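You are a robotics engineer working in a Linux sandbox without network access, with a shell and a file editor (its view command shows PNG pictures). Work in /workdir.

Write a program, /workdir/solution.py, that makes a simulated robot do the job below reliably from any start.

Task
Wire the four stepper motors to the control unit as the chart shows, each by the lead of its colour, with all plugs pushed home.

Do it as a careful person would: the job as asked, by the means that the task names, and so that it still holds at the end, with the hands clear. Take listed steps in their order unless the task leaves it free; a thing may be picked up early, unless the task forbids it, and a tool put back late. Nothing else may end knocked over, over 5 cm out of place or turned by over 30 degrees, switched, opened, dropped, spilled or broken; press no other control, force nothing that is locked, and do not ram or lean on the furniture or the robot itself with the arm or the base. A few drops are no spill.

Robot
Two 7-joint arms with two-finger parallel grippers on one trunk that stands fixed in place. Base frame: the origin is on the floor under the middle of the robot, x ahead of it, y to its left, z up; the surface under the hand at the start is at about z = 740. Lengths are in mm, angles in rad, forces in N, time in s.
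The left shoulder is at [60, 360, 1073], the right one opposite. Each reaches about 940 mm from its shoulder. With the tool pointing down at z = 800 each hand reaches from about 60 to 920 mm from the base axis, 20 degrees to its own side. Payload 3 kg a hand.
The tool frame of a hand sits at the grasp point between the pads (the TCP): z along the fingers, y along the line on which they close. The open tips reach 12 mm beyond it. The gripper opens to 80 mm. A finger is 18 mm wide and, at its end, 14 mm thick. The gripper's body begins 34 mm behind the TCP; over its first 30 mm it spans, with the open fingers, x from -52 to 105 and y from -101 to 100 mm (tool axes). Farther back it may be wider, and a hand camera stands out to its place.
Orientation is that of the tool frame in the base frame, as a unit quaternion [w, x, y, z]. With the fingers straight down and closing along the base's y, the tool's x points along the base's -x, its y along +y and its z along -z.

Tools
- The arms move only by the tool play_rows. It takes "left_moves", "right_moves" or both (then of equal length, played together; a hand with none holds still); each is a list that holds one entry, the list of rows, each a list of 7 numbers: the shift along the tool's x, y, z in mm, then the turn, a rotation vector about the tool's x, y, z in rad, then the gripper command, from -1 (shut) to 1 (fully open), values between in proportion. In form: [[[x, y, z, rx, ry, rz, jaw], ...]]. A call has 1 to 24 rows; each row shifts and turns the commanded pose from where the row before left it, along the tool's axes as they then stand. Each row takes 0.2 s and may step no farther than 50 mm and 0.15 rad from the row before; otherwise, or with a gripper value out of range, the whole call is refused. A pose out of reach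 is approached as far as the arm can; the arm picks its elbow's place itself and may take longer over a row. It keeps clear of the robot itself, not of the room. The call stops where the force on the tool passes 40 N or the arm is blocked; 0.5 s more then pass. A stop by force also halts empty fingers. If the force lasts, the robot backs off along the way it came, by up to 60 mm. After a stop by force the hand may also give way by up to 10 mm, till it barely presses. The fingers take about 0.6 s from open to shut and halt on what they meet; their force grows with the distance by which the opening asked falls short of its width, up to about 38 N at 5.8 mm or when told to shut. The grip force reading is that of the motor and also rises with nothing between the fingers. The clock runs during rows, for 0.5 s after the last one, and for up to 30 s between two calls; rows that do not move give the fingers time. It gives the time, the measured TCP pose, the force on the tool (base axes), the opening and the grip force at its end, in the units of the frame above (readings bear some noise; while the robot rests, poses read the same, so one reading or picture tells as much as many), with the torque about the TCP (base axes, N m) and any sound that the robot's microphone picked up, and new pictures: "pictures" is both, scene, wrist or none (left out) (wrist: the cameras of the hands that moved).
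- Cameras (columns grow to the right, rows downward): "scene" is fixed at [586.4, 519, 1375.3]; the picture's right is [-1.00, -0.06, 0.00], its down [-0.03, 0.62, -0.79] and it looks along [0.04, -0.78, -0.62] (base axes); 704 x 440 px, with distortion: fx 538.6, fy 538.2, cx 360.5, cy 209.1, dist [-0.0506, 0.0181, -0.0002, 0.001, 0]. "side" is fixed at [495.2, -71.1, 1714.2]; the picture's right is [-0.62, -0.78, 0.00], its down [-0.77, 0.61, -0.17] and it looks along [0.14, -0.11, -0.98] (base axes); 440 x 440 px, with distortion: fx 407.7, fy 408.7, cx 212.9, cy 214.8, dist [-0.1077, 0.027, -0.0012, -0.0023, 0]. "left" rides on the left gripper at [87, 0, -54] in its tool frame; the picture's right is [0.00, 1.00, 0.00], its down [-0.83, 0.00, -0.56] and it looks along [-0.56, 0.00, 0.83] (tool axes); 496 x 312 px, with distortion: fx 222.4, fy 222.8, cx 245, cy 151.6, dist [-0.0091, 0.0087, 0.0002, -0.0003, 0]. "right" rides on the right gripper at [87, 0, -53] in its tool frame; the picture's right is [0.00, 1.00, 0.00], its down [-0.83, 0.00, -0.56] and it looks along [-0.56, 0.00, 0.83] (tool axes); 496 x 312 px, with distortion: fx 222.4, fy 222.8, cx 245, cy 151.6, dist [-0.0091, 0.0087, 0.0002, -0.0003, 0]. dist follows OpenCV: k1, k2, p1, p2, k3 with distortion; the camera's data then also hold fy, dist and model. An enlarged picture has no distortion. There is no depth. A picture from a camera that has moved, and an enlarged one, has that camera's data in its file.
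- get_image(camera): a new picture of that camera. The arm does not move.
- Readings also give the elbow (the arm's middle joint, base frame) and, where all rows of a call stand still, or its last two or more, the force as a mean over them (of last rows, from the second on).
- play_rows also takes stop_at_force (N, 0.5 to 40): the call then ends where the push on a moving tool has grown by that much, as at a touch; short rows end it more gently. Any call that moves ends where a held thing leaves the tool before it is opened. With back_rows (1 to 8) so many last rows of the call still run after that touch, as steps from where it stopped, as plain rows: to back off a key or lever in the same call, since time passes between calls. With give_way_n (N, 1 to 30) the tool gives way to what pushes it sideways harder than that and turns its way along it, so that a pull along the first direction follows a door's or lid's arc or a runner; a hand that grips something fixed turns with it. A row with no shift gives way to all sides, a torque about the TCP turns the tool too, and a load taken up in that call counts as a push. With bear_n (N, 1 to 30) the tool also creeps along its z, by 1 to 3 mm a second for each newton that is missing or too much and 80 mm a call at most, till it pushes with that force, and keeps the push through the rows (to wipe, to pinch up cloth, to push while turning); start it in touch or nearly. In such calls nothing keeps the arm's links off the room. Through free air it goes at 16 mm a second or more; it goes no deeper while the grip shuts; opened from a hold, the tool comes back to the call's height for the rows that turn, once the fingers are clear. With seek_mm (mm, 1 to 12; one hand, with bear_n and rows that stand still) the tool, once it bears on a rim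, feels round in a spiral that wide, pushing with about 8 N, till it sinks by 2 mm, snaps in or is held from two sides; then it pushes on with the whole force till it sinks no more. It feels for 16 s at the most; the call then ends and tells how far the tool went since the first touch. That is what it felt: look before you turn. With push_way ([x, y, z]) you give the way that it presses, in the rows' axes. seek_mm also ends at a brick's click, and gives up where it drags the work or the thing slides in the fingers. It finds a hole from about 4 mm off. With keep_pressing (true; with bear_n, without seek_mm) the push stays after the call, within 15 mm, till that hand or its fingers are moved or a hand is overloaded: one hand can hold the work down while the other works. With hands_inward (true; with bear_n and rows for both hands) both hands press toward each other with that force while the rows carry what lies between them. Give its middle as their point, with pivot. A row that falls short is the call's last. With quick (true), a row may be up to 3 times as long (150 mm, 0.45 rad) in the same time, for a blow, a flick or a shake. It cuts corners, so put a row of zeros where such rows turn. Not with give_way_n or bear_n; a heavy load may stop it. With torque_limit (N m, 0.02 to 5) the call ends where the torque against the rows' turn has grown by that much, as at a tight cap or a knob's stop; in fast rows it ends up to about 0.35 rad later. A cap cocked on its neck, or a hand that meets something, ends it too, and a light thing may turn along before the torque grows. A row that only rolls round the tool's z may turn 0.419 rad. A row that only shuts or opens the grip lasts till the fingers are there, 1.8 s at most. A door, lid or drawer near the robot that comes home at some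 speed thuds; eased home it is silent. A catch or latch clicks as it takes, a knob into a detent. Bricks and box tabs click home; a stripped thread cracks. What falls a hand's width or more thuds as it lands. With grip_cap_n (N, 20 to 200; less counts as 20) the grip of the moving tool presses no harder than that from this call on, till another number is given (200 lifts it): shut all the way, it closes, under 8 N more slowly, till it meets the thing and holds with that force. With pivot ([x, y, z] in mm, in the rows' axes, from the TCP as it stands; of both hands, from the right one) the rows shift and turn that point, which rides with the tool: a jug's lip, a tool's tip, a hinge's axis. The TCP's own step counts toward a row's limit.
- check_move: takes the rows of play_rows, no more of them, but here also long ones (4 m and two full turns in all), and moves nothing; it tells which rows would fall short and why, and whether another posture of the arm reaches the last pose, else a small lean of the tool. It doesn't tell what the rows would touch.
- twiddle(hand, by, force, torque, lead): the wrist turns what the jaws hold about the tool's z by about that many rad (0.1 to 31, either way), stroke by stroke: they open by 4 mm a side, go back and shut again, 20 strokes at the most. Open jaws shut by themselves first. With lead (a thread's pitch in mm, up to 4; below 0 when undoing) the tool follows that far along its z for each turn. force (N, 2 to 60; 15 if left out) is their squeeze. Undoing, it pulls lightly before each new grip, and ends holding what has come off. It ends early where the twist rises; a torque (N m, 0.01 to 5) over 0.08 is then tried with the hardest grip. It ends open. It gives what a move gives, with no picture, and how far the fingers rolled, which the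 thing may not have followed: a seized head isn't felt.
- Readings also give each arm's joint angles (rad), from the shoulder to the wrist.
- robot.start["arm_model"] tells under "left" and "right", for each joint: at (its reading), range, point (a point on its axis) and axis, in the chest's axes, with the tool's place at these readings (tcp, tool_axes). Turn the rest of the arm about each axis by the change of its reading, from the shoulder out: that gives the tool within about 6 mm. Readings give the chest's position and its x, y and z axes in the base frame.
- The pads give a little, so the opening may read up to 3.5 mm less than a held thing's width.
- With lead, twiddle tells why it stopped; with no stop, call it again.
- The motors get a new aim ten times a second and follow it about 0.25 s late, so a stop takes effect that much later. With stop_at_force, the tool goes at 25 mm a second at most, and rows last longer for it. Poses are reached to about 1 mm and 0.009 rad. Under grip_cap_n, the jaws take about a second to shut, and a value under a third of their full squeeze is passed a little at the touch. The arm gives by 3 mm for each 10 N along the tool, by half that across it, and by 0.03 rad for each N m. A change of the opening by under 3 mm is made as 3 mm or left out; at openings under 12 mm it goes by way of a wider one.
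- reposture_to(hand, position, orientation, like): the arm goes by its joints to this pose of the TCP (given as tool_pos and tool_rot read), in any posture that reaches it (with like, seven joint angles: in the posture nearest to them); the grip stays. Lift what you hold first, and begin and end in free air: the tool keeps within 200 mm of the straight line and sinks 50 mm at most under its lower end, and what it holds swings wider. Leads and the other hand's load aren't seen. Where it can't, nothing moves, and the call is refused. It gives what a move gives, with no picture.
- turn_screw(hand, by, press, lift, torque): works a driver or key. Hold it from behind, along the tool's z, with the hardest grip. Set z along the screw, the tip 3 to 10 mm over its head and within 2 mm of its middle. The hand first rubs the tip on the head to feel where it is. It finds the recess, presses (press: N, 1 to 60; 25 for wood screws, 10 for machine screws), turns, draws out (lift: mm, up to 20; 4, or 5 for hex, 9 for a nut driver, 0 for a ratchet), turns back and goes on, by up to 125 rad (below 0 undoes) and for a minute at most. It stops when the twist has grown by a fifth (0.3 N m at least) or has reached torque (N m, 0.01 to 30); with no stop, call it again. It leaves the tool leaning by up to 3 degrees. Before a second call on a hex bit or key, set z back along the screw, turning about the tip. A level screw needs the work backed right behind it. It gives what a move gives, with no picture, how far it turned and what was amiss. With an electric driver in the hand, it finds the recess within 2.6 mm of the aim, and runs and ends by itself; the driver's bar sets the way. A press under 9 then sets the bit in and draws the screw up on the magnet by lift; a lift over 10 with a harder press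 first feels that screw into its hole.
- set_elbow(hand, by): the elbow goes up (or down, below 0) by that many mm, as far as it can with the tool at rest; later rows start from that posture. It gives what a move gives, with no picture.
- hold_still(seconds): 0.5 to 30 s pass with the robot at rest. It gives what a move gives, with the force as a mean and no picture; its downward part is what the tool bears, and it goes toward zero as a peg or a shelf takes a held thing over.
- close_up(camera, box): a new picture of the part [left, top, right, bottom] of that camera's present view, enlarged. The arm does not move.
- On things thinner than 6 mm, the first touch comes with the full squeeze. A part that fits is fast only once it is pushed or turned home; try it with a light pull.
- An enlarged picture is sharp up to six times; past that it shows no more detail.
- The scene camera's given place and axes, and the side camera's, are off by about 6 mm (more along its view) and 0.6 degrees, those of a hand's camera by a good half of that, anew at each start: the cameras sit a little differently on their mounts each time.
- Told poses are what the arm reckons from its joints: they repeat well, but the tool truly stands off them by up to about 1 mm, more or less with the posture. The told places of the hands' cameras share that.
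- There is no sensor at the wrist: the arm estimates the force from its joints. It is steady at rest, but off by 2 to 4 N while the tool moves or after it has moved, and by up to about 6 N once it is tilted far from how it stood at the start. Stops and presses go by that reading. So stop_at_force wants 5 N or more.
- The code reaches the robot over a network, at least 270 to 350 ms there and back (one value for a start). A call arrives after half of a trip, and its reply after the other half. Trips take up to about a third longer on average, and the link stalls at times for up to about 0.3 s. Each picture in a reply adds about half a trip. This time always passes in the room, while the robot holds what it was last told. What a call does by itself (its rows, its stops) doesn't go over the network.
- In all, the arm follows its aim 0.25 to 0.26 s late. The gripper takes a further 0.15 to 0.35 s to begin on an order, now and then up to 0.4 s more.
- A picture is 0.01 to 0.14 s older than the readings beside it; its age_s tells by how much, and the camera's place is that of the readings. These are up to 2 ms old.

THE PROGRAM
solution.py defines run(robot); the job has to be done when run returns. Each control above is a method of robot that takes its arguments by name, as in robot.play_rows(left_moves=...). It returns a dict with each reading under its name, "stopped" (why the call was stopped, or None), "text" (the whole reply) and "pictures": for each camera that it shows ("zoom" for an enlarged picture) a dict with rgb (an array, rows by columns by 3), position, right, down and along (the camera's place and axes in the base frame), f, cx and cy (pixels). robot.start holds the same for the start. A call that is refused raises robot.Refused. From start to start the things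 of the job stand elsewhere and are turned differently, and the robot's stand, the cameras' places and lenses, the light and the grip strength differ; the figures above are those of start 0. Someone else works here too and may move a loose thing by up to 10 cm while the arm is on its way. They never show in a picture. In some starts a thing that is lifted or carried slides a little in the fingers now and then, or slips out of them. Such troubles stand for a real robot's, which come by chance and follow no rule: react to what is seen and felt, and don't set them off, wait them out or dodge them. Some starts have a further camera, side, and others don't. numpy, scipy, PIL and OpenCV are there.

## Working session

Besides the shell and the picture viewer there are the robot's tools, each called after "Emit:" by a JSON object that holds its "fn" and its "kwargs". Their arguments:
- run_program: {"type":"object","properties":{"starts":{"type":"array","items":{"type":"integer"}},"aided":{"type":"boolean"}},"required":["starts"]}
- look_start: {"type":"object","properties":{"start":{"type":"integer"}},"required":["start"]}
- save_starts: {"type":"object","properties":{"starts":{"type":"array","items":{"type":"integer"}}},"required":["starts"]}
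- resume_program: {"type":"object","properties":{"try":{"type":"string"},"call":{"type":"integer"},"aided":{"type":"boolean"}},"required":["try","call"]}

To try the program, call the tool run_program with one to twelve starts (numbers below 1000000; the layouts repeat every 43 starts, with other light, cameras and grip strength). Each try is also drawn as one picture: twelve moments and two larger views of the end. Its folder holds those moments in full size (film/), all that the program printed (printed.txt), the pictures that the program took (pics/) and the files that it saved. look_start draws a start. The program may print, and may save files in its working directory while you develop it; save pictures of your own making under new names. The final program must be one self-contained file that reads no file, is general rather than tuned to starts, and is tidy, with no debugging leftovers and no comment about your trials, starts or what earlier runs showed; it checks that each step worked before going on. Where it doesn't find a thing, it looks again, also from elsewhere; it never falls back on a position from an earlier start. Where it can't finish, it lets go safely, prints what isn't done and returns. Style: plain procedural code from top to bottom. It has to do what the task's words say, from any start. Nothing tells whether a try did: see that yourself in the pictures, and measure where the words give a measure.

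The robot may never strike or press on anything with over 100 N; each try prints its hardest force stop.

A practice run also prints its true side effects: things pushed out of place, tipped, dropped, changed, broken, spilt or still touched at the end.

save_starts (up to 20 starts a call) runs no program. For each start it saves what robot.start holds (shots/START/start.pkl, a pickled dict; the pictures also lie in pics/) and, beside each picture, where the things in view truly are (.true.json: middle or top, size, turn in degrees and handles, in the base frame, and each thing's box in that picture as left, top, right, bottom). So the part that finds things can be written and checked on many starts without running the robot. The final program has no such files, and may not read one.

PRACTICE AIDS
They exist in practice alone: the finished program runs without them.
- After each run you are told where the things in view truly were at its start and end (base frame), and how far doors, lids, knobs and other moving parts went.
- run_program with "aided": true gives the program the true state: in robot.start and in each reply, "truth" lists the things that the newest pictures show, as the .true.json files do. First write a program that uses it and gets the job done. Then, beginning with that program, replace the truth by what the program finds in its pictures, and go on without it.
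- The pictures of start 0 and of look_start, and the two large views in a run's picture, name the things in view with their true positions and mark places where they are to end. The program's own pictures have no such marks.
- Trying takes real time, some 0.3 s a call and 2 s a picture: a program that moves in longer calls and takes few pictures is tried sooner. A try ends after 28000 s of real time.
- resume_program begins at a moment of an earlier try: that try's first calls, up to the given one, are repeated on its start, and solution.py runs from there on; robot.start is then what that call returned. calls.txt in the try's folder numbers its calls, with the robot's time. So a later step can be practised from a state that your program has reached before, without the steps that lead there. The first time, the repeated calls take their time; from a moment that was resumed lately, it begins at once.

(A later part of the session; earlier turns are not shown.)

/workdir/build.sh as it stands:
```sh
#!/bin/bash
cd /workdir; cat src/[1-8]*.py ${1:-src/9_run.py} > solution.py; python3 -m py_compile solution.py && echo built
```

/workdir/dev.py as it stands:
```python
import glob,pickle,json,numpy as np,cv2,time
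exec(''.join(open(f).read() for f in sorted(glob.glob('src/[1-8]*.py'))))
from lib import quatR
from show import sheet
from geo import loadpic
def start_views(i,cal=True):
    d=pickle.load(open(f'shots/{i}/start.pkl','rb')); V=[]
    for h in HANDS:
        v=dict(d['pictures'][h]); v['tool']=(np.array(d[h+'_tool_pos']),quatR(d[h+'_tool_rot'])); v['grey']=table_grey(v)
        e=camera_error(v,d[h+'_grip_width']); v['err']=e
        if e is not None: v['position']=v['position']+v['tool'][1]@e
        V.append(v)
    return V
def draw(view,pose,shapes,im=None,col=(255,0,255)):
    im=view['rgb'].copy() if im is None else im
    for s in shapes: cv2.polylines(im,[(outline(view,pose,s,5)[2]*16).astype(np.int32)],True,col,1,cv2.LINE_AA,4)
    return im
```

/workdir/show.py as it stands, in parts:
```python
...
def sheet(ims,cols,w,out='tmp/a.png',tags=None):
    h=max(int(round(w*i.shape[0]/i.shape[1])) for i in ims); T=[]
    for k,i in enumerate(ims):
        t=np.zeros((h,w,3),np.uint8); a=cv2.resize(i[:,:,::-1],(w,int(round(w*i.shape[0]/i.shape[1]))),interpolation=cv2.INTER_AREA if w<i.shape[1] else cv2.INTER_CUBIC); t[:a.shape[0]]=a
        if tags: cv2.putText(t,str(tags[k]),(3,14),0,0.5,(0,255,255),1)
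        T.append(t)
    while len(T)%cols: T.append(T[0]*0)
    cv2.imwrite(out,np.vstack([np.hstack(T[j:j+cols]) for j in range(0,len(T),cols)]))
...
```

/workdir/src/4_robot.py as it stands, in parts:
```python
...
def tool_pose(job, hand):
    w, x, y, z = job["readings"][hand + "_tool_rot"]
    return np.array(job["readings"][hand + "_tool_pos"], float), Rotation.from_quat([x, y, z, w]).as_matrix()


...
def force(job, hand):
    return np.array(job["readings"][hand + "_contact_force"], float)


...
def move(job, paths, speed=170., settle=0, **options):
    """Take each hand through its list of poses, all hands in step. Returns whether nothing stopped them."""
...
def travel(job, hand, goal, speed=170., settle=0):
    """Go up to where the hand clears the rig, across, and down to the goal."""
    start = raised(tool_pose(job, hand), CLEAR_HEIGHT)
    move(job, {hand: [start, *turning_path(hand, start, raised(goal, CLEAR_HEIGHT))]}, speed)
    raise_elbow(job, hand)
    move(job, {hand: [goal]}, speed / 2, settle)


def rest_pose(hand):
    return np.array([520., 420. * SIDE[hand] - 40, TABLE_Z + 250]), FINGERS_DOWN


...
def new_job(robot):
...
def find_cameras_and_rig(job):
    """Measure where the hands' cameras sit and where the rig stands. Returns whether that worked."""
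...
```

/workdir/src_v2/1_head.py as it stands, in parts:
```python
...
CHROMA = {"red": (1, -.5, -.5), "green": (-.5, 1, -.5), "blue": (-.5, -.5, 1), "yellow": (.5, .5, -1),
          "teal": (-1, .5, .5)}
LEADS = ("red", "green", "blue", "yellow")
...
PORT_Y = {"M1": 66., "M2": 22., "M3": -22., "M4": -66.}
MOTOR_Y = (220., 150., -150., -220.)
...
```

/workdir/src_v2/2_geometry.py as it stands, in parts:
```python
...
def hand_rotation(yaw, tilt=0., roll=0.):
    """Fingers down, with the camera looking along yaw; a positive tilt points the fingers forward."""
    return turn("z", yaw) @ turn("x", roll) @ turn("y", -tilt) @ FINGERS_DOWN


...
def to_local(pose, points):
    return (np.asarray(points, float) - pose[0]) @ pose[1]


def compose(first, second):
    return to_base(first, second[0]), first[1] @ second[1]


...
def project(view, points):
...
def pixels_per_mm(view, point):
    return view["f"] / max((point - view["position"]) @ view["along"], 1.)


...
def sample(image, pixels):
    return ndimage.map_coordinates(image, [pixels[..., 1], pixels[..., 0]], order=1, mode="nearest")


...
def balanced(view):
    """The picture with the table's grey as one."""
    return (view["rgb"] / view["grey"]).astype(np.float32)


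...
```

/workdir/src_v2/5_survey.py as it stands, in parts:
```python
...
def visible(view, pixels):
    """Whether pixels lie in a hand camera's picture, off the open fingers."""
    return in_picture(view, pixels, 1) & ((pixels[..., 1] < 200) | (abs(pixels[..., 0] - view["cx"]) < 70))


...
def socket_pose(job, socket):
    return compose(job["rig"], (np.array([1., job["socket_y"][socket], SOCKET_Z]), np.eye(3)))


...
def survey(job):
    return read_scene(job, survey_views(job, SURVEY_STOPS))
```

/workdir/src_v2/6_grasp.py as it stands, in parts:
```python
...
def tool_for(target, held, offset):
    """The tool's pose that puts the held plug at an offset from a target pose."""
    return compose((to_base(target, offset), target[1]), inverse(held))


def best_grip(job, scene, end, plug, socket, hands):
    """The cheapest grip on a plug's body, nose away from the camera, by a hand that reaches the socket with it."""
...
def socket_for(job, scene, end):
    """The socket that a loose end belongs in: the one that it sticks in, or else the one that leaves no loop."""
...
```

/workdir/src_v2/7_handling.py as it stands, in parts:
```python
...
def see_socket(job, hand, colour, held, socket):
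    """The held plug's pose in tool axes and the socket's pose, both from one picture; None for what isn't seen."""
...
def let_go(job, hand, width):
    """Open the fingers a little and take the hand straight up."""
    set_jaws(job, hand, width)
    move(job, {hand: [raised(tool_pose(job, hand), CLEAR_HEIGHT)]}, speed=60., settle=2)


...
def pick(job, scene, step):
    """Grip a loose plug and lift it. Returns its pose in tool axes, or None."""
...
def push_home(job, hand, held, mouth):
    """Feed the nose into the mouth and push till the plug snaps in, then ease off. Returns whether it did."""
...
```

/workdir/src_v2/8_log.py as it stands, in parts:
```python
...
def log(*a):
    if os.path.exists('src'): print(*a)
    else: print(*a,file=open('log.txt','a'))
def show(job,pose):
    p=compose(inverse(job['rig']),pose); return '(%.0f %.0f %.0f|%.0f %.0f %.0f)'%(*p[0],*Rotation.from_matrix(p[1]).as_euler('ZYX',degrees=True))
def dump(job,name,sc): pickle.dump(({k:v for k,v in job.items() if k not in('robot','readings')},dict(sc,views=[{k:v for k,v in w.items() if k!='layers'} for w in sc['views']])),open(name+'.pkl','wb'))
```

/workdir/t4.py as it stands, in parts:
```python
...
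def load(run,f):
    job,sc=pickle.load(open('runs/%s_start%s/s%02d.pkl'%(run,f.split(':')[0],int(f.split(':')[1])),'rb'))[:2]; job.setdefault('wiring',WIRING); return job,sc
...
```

View /workdir/tmp/a.png

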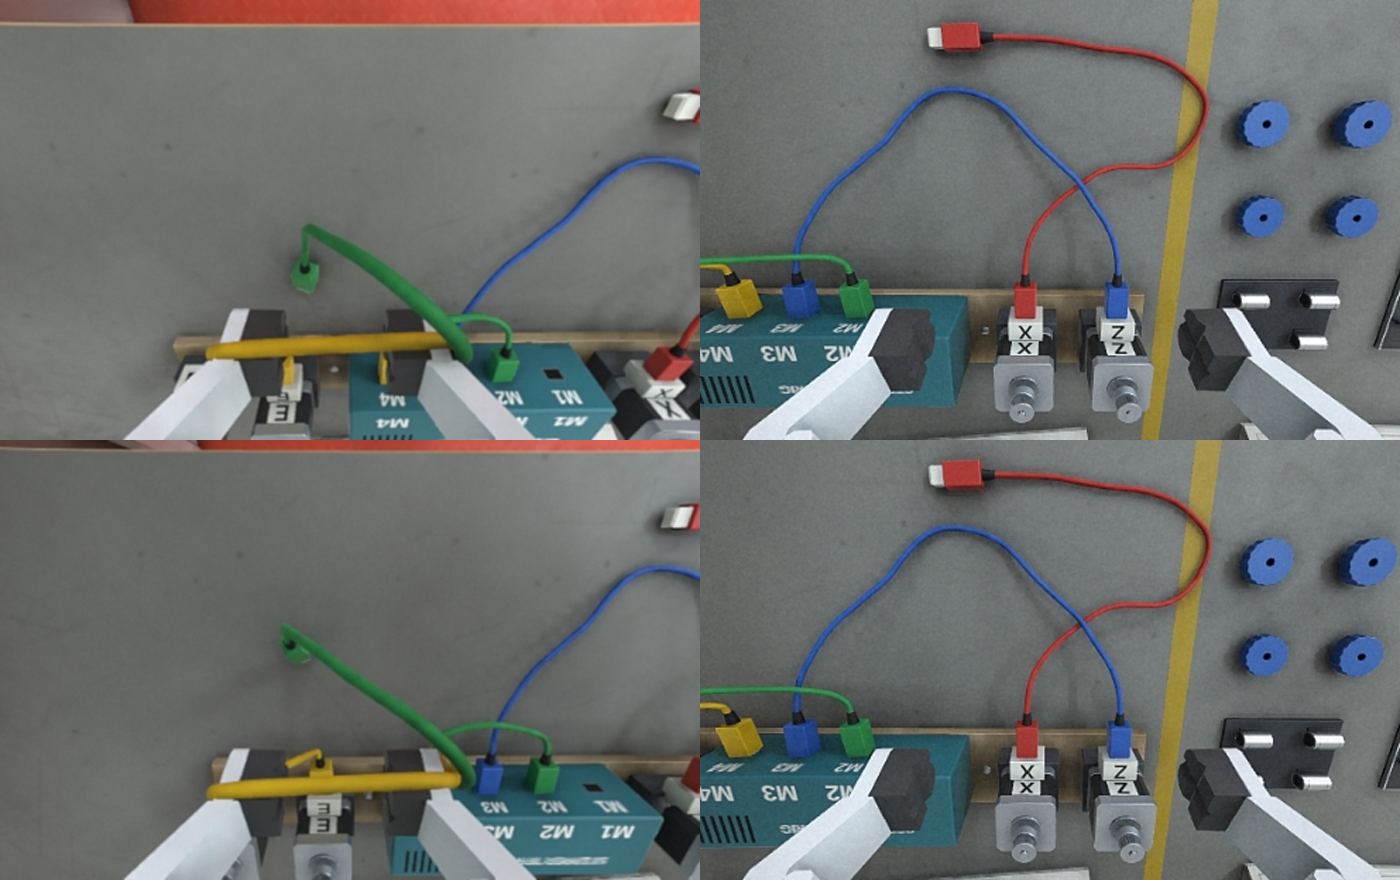

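```bash
cd /workdir
cat > t6.py <<'E'
from t4 import *
S0={**{s:'011' for s in (1,2,8,10,20)},**{s:'012' for s in (0,3,4,5,6,7,9,11,12,13,14,15)},**{s:'013' for s in (16,17,18,19,21,22,23,24,25,26,27,28)}}
def dense(c,n=4):
    t=np.arange(0,len(c)-1,1/n); return np.column_stack([np.interp(t,np.arange(len(c)),c[:,k]) for k in range(3)])
def gap_depth(views,colour,piece):
    """how well the colour shows along the piece at its worst"""
    vals=[]
    for v in views:
        p=project(v,piece)
        if not visible(v,p).all(): continue
        n=(p[-1]-p[0])@[[0,1],[-1,0]]; n/=np.linalg.norm(n)
        ch=balanced(v)@CHROMA[colour]
        prof=np.max([sample(ch,p+k*n) for k in np.arange(-2.5,2.6,.5)],axis=0)
        vals.append(prof.min()/max(np.median(prof),.05))
    return np.mean(vals) if vals else 1,len(vals)
if __name__=='__main__':
  ims=[];tags=[]
  for s in sorted(S0):
    job,sc=load(S0[s],'%d:0'%s)
    C={c:dense(sc['cables'][c]) for c in LEADS if len(sc['cables'][c])}
    for a,b in itertools.combinations(C,2):
        D=np.linalg.norm(C[a][:,None,:2]-C[b][None,:,:2],axis=2)
        lab,n=ndimage.label(D<2.5,np.ones((3,3)))
        for i,j in ndimage.minimum_position(D,lab,range(1,n+1)):
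            ga=gap_depth(sc['views'],a,C[a][max(i-10,0):i+11]); gb=gap_depth(sc['views'],b,C[b][max(j-10,0):j+11])
            top=a if ga[0]>gb[0] else b
            print(s,a,b,to_local(job['rig'],C[a][i]).round(),'dz',round(C[a][i,2]-C[b][j,2],1),np.round([ga[0],gb[0]],2),ga[1],top)
            v=max((v for v in sc['views'] if visible(v,project(v,C[a][i]))),key=lambda v:pixels_per_mm(v,C[a][i]))
            p=project(v,C[a][i]); im=cv2.getRectSubPix(v['rgb'],(32,32),tuple(map(float,p)))
            ims.append(cv2.resize(im,(160,160),interpolation=cv2.INTER_CUBIC)); tags.append('%d %s'%(s,top))
  sheet(ims,8,160,tags=tags)
E
python3 t6.py
```

```text
3 red blue [-168.  138.    1.] dz -2.4 [-0.42  0.93] 4 blue
3 red blue [-152.  205.    3.] dz 1.5 [ 0.95 -0.53] 4 red
3 red blue [-109.  151.    1.] dz -4.8 [-0.38  0.93] 4 blue
3 red blue [-132.   89.    4.] dz 1.7 [ 0.93 -0.4 ] 5 red
4 green yellow [ -74. -183.    4.] dz 0.0 [0.82 0.87] 4 yellow
4 green yellow [-67. -94.   2.] dz 1.3 [0.94 0.36] 5 green
5 green yellow [ -86. -272.    6.] dz 2.8 [0.92 0.38] 3 green
5 green yellow [-118. -191.    3.] dz -0.9 [0.93 0.29] 4 green
6 green yellow [ -39. -231.    5.] dz 5.2 [0.86 0.37] 2 green
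6 green yellow [ -76. -181.    1.] dz -6.3 [0.88 0.93] 4 yellow
13 green yellow [ -93. -231.    1.] dz 0.0 [0.86 0.92] 4 yellow
13 green yellow [-115. -171.    4.] dz 3.8 [0.92 0.3 ] 4 green
14 red blue [-80. 227.   3.] dz 0.4 [-0.31  0.93] 4 blue
14 green yellow [ -88. -161.    3.] dz -4.5 [0.74 0.94] 4 yellow
14 green yellow [ -94. -255.    4.] dz -3.5 [0.78 0.94] 3 yellow
18 green yellow [ -39. -203.    3.] dz 0.1 [0.94 0.43] 3 green
23 green yellow [ -83. -156.    3.] dz -4.3 [0.83 0.95] 4 yellow
23 green yellow [-106. -238.    3.] dz -2.7 [0.86 0.95] 3 yellow
24 red blue [-141.  203.    7.] dz 4.8 [ 0.91 -0.29] 4 red
24 red blue [-118.  123.   10.] dz 8.4 [ 0.91 -0.29] 4 red
27 red blue [-145.  232.    1.] dz -1.5 [-0.63  0.9 ] 3 blue
28 green yellow [-140. -184.    6.] dz 3.0 [0.7  0.92] 4 yellow
28 green yellow [-134. -212.    8.] dz 3.9 [0.92 0.27] 4 green
```

View /workdir/tmp/a.png

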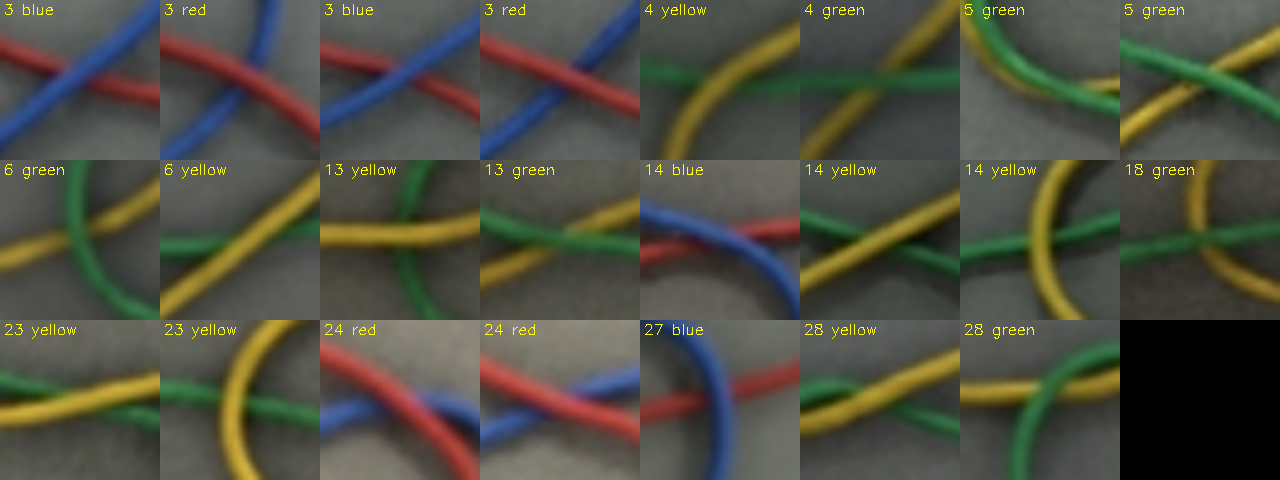

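```bash
cd /workdir
cat > dev_dangle.py <<'E'


def run(robot):
    job=new_job(robot); job['socket_y']=dict(PORT_Y,**dict(zip('ZXEY',MOTOR_Y)))
    job['wiring']={'red':('X','M1'),'green':('Y','M2'),'blue':('Z','M3'),'yellow':('E','M4')}
    find_cameras_and_rig(job)
    scene=survey(job); dump(job,'s00',scene)
    end=[e for e in scene['ends'] if e['colour']=='yellow' and socket_for(job,scene,e)=='E'][0]
    step=dict(best_grip(job,scene,end,end['plug'],'E',['right']),end=end,socket='E')
    R=lambda x,y,z,yaw,tilt=11: compose(job['rig'],(np.array([x,y,z],float),hand_rotation(yaw,tilt)))
    move(job,{'left':[R(-150,150,230,-90,40)]})
    held=pick(job,scene,step)
    P=[]
    def snap(): P.append(robot.get_image(camera='left')['pictures']['left']['rgb']); log(len(P),show(job,compose(tool_pose(job,'right'),held)),force(job,'right'))
    def go(*a,**k): move(job,{'right':[R(*a)]},speed=80,settle=3); snap()
    if held is not None:
        snap()
        go(-120,-200,180,60); go(-120,-220,280,30); go(-120,-220,360,0); go(-120,-220,440,0)
        go(-160,-120,440,-80); go(-160,-120,380,-80); go(-160,-150,340,-80); go(-160,-210,280,-80); go(-150,-260,200,-60); go(-110,-240,130,-20); go(-60,-150,80,0)
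        socket='E'
        travel(job,'right',tool_for(socket_pose(job, socket), held, [-24, 0, -7]), speed=110., settle=3)
        held, mouth = see_socket(job, 'right', 'yellow', held, socket)
        push_home(job,'right',held,mouth); let_go(job,'right',26); job['plugged']['E']={}
    pickle.dump(P,open('P.pkl','wb'))
    move(job,{'left':[rest_pose('left')]})
    scene=survey(job); dump(job,'s01',scene)
E
./build.sh dev_dangle.py
```

```text
built
```

Emit:
{"fn": "run_program", "kwargs": {"starts": [4,13,28]}}

```text
start 4: the program ran to its end; ended at 113 s after 67 calls; force stops 0; side effects: none; picture: runs/014_start4/film.png
truly, at the start (base frame, mm): red lead middle [548.0, 155.0, 741.0]; red plug middle [587.0, 44.0, 746.0], turned -149.0 degrees; red plug middle [626.0, 67.0, 746.0], turned -149.0 degrees; green lead middle [743.0, -183.0, 743.0]; green plug middle [714.0, -60.0, 747.0], turned 3.0 degrees; green plug middle [773.0, -74.0, 746.0], turned 3.0 degrees; blue lead middle [744.0, 148.0, 742.0]; blue plug middle [704.0, 38.0, 746.0], turned 170.0 degrees; blue plug middle [749.0, 29.0, 746.0], turned 170.0 degrees; yellow lead middle [704.0, -152.0, 743.0]; yellow plug middle [618.0, -66.0, 746.0], turned 35.0 degrees; yellow plug middle [660.0, -46.0, 746.0], turned 34.0 degrees; levelling nut middle [641.0, 298.0, 747.0], turned 0.0 degrees; levelling nut middle [713.0, 310.0, 747.0], turned 0.0 degrees; levelling nut middle [641.0, 373.0, 747.0], turned 0.0 degrees
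truly, at the end (base frame, mm): red lead middle [548.0, 155.0, 741.0]; red plug middle [587.0, 44.0, 746.0], turned -149.0 degrees; red plug middle [626.0, 67.0, 746.0], turned -149.0 degrees; green lead middle [643.0, -217.0, 745.0]; green plug middle [735.0, -271.0, 746.0], turned 72.0 degrees; green plug middle [758.0, -260.0, 746.0], turned 64.0 degrees; blue lead middle [744.0, 148.0, 742.0]; blue plug middle [704.0, 38.0, 746.0], turned 170.0 degrees; blue plug middle [749.0, 29.0, 746.0], turned 170.0 degrees; yellow lead middle [622.0, -193.0, 750.0]; yellow plug middle [608.0, -60.0, 746.0], turned -24.0 degrees; yellow plug middle [772.0, -180.0, 780.0], turned -90.0 degrees; levelling nut middle [713.0, 310.0, 747.0], turned 0.0 degrees; levelling nut middle [641.0, 298.0, 747.0], turned 0.0 degrees; linear bearing middle [789.0, 315.0, 751.0], turned -90.0 degrees; linear bearing middle [831.0, 315.0, 751.0], turned -90.0 degrees

start 13: the program crashed; ended at 83 s after 50 calls; force stops 0; side effects: none; picture: runs/014_start13/film.png
truly, at the start (base frame, mm): red lead middle [629.0, 124.0, 742.0]; red plug middle [618.0, 7.0, 746.0], turned -174.0 degrees; red plug middle [663.0, 12.0, 746.0], turned -174.0 degrees; green lead middle [703.0, -177.0, 743.0]; green plug middle [707.0, -61.0, 746.0], turned -14.0 degrees; green plug middle [753.0, -69.0, 746.0], turned -12.0 degrees; blue lead middle [712.0, 139.0, 742.0]; blue plug middle [709.0, 21.0, 746.0], turned -170.0 degrees; blue plug middle [754.0, 29.0, 746.0], turned -170.0 degrees; yellow lead middle [649.0, -233.0, 743.0]; yellow plug middle [599.0, -121.0, 746.0], turned 17.0 degrees; yellow plug middle [639.0, -124.0, 746.0], turned 22.0 degrees; levelling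 nut middle [641.0, 298.0, 747.0], turned 0.0 degrees; levelling nut middle [641.0, 373.0, 747.0], turned 0.0 degrees; levelling nut middle [713.0, 310.0, 747.0], turned 0.0 degrees; levelling nut middle [713.0, 385.0, 747.0], turned 0.0 degrees
truly, at the end (base frame, mm): red lead middle [629.0, 124.0, 742.0]; red plug middle [618.0, 7.0, 746.0], turned -174.0 degrees; red plug middle [663.0, 12.0, 746.0], turned -174.0 degrees; green lead middle [701.0, -176.0, 743.0]; green plug middle [707.0, -58.0, 746.0], turned -15.0 degrees; green plug middle [753.0, -69.0, 746.0], turned -12.0 degrees; blue lead middle [712.0, 139.0, 742.0]; blue plug middle [709.0, 21.0, 746.0], turned -170.0 degrees; blue plug middle [754.0, 29.0, 746.0], turned -170.0 degrees; yellow lead middle [648.0, -230.0, 743.0]; yellow plug middle [599.0, -121.0, 746.0], turned 17.0 degrees; yellow plug middle [645.0, -114.0, 746.0], turned 12.0 degrees; wiring chart middle [1017.0, -100.0, 873.0], turned -82.0 degrees; levelling nut middle [641.0, 298.0, 747.0], turned 0.0 degrees; levelling nut middle [713.0, 310.0, 747.0], turned 0.0 degrees; linear bearing middle [789.0, 315.0, 751.0], turned -90.0 degrees
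Traceback (most recent call last):
  File "solution.py", line 1141, in run
    push_home(job,'right',held,mouth); let_go(job,'right',26); job['plugged']['E']={}
    ~~~~~~~~~^^^^^^^^^^^^^^^^^^^^^^^^
  File "solution.py", line 1063, in push_home
    move(job, {hand: [tool_for(mouth, held, [-13.5, 0, 0])]}, speed=25., settle=3)
                      ~~~~~~~~^^^^^^^^^^^^^^^^^^^^^^^^^^^^
  File "solution.py", line 764, in tool_for
    return compose((to_base(target, offset), target[1]), inverse(held))
                    ~~~~~~~^^^^^^^^^^^^^^^^
  File "solution.py", line 64, in to_base
    return pose[0] + np.asarray(points, float) @ pose[1].T
           ~~~~^^^
TypeError: 'NoneType' object is not subscriptable

start 28: the program ran to its end; ended at 126 s after 71 calls; force stops 0; side effects: none; picture: runs/014_start28/film.png
truly, at the start (base frame, mm): red lead middle [568.0, 101.0, 742.0]; red plug middle [590.0, -15.0, 746.0], turned -158.0 degrees; red plug middle [633.0, 3.0, 746.0], turned -158.0 degrees; green lead middle [686.0, -168.0, 744.0]; green plug middle [692.0, -53.0, 746.0], turned -13.0 degrees; green plug middle [734.0, -58.0, 746.0], turned -15.0 degrees; blue lead middle [732.0, 143.0, 742.0]; blue plug middle [695.0, 31.0, 746.0], turned 173.0 degrees; blue plug middle [740.0, 25.0, 746.0], turned 173.0 degrees; yellow lead middle [616.0, -214.0, 743.0]; yellow plug middle [576.0, -101.0, 746.0], turned 10.0 degrees; yellow plug middle [616.0, -99.0, 747.0], turned 10.0 degrees; levelling nut middle [641.0, 298.0, 747.0], turned 0.0 degrees; levelling nut middle [713.0, 310.0, 747.0], turned 0.0 degrees; levelling nut middle [641.0, 373.0, 747.0], turned 0.0 degrees; linear bearing middle [789.0, 315.0, 751.0], turned -90.0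 degrees
truly, at the end (base frame, mm): red lead middle [568.0, 101.0, 742.0]; red plug middle [590.0, -15.0, 746.0], turned -158.0 degrees; red plug middle [633.0, 3.0, 746.0], turned -158.0 degrees; green lead middle [664.0, -218.0, 742.0]; green plug middle [672.0, -104.0, 746.0], turned -13.0 degrees; green plug middle [707.0, -107.0, 746.0], turned -14.0 degrees; blue lead middle [732.0, 143.0, 742.0]; blue plug middle [695.0, 31.0, 746.0], turned 173.0 degrees; blue plug middle [740.0, 25.0, 746.0], turned 173.0 degrees; yellow lead middle [627.0, -215.0, 750.0]; yellow plug middle [592.0, -91.0, 746.0], turned -15.0 degrees; yellow plug middle [772.0, -180.0, 780.0], turned -90.0 degrees; levelling nut middle [713.0, 310.0, 747.0], turned 0.0 degrees; levelling nut middle [641.0, 298.0, 747.0], turned 0.0 degrees; linear bearing middle [789.0, 315.0, 751.0], turned -90.0 degrees; linear bearing middle [831.0, 315.0, 751.0], turned -90.0 degrees
```

```bash
cd /workdir && ls && wc -l src/*.py dev_v2.py && cat build.sh && cat dev_v2.py
```

```text
__pycache__
build.sh
col.py
dev.py
dev_dangle.py
dev_e.py
dev_ins.py
dev_survey.py
dev_v1.py
dev_v2.py
dims.py
fing.py
geo.py
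lg.py
lib.py
main.py
mont.py
mont2.py
pics
runs
shots
show.py
solution.py
src
src_v1
src_v2
start0
t1.py
t2.py
t3.py
t4.py
t5.py
t6.py
tall.py
tmp
   39 src/1_head.py
  115 src/2_geometry.py
  166 src/3_fitting.py
  158 src/4_robot.py
  198 src/5_survey.py
  254 src/6_grasp.py
  179 src/7_handling.py
    9 src/8_log.py
   16 dev_v2.py
 1134 total
#!/bin/bash
cd /workdir; cat src/[1-8]*.py ${1:-src/9_run.py} > solution.py; python3 -m py_compile solution.py && echo built
def run(robot):
    job=new_job(robot); job['socket_y']=dict(PORT_Y,**dict(zip('ZXEY',MOTOR_Y)))
    job['wiring']={'red':('X','M1'),'green':('Y','M2'),'blue':('Z','M3'),'yellow':('E','M4')}
    find_cameras_and_rig(job)
    for n in range(20):
        scene=survey(job); dump(job,'s%02d'%n,scene)
        log('==',n,'t',job['readings']['t'],*job['plugged'])
        if len(job['plugged'])==8: break
        step=choose_step(job,scene)
        if step is None: break
        log('DO','drag' if 'path' in step else 'plug',step['end']['colour'],step['socket'],step['hand'],round(step['cost'],1))
        o='left' if step['hand']=='right' else 'right'
        move(job,{o:[rest_pose(o)]},speed=220)
        if 'path' in step: drag_clear(job,step)
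        else: plug_in(job,scene,step)
    print(n,*job['plugged'])
```

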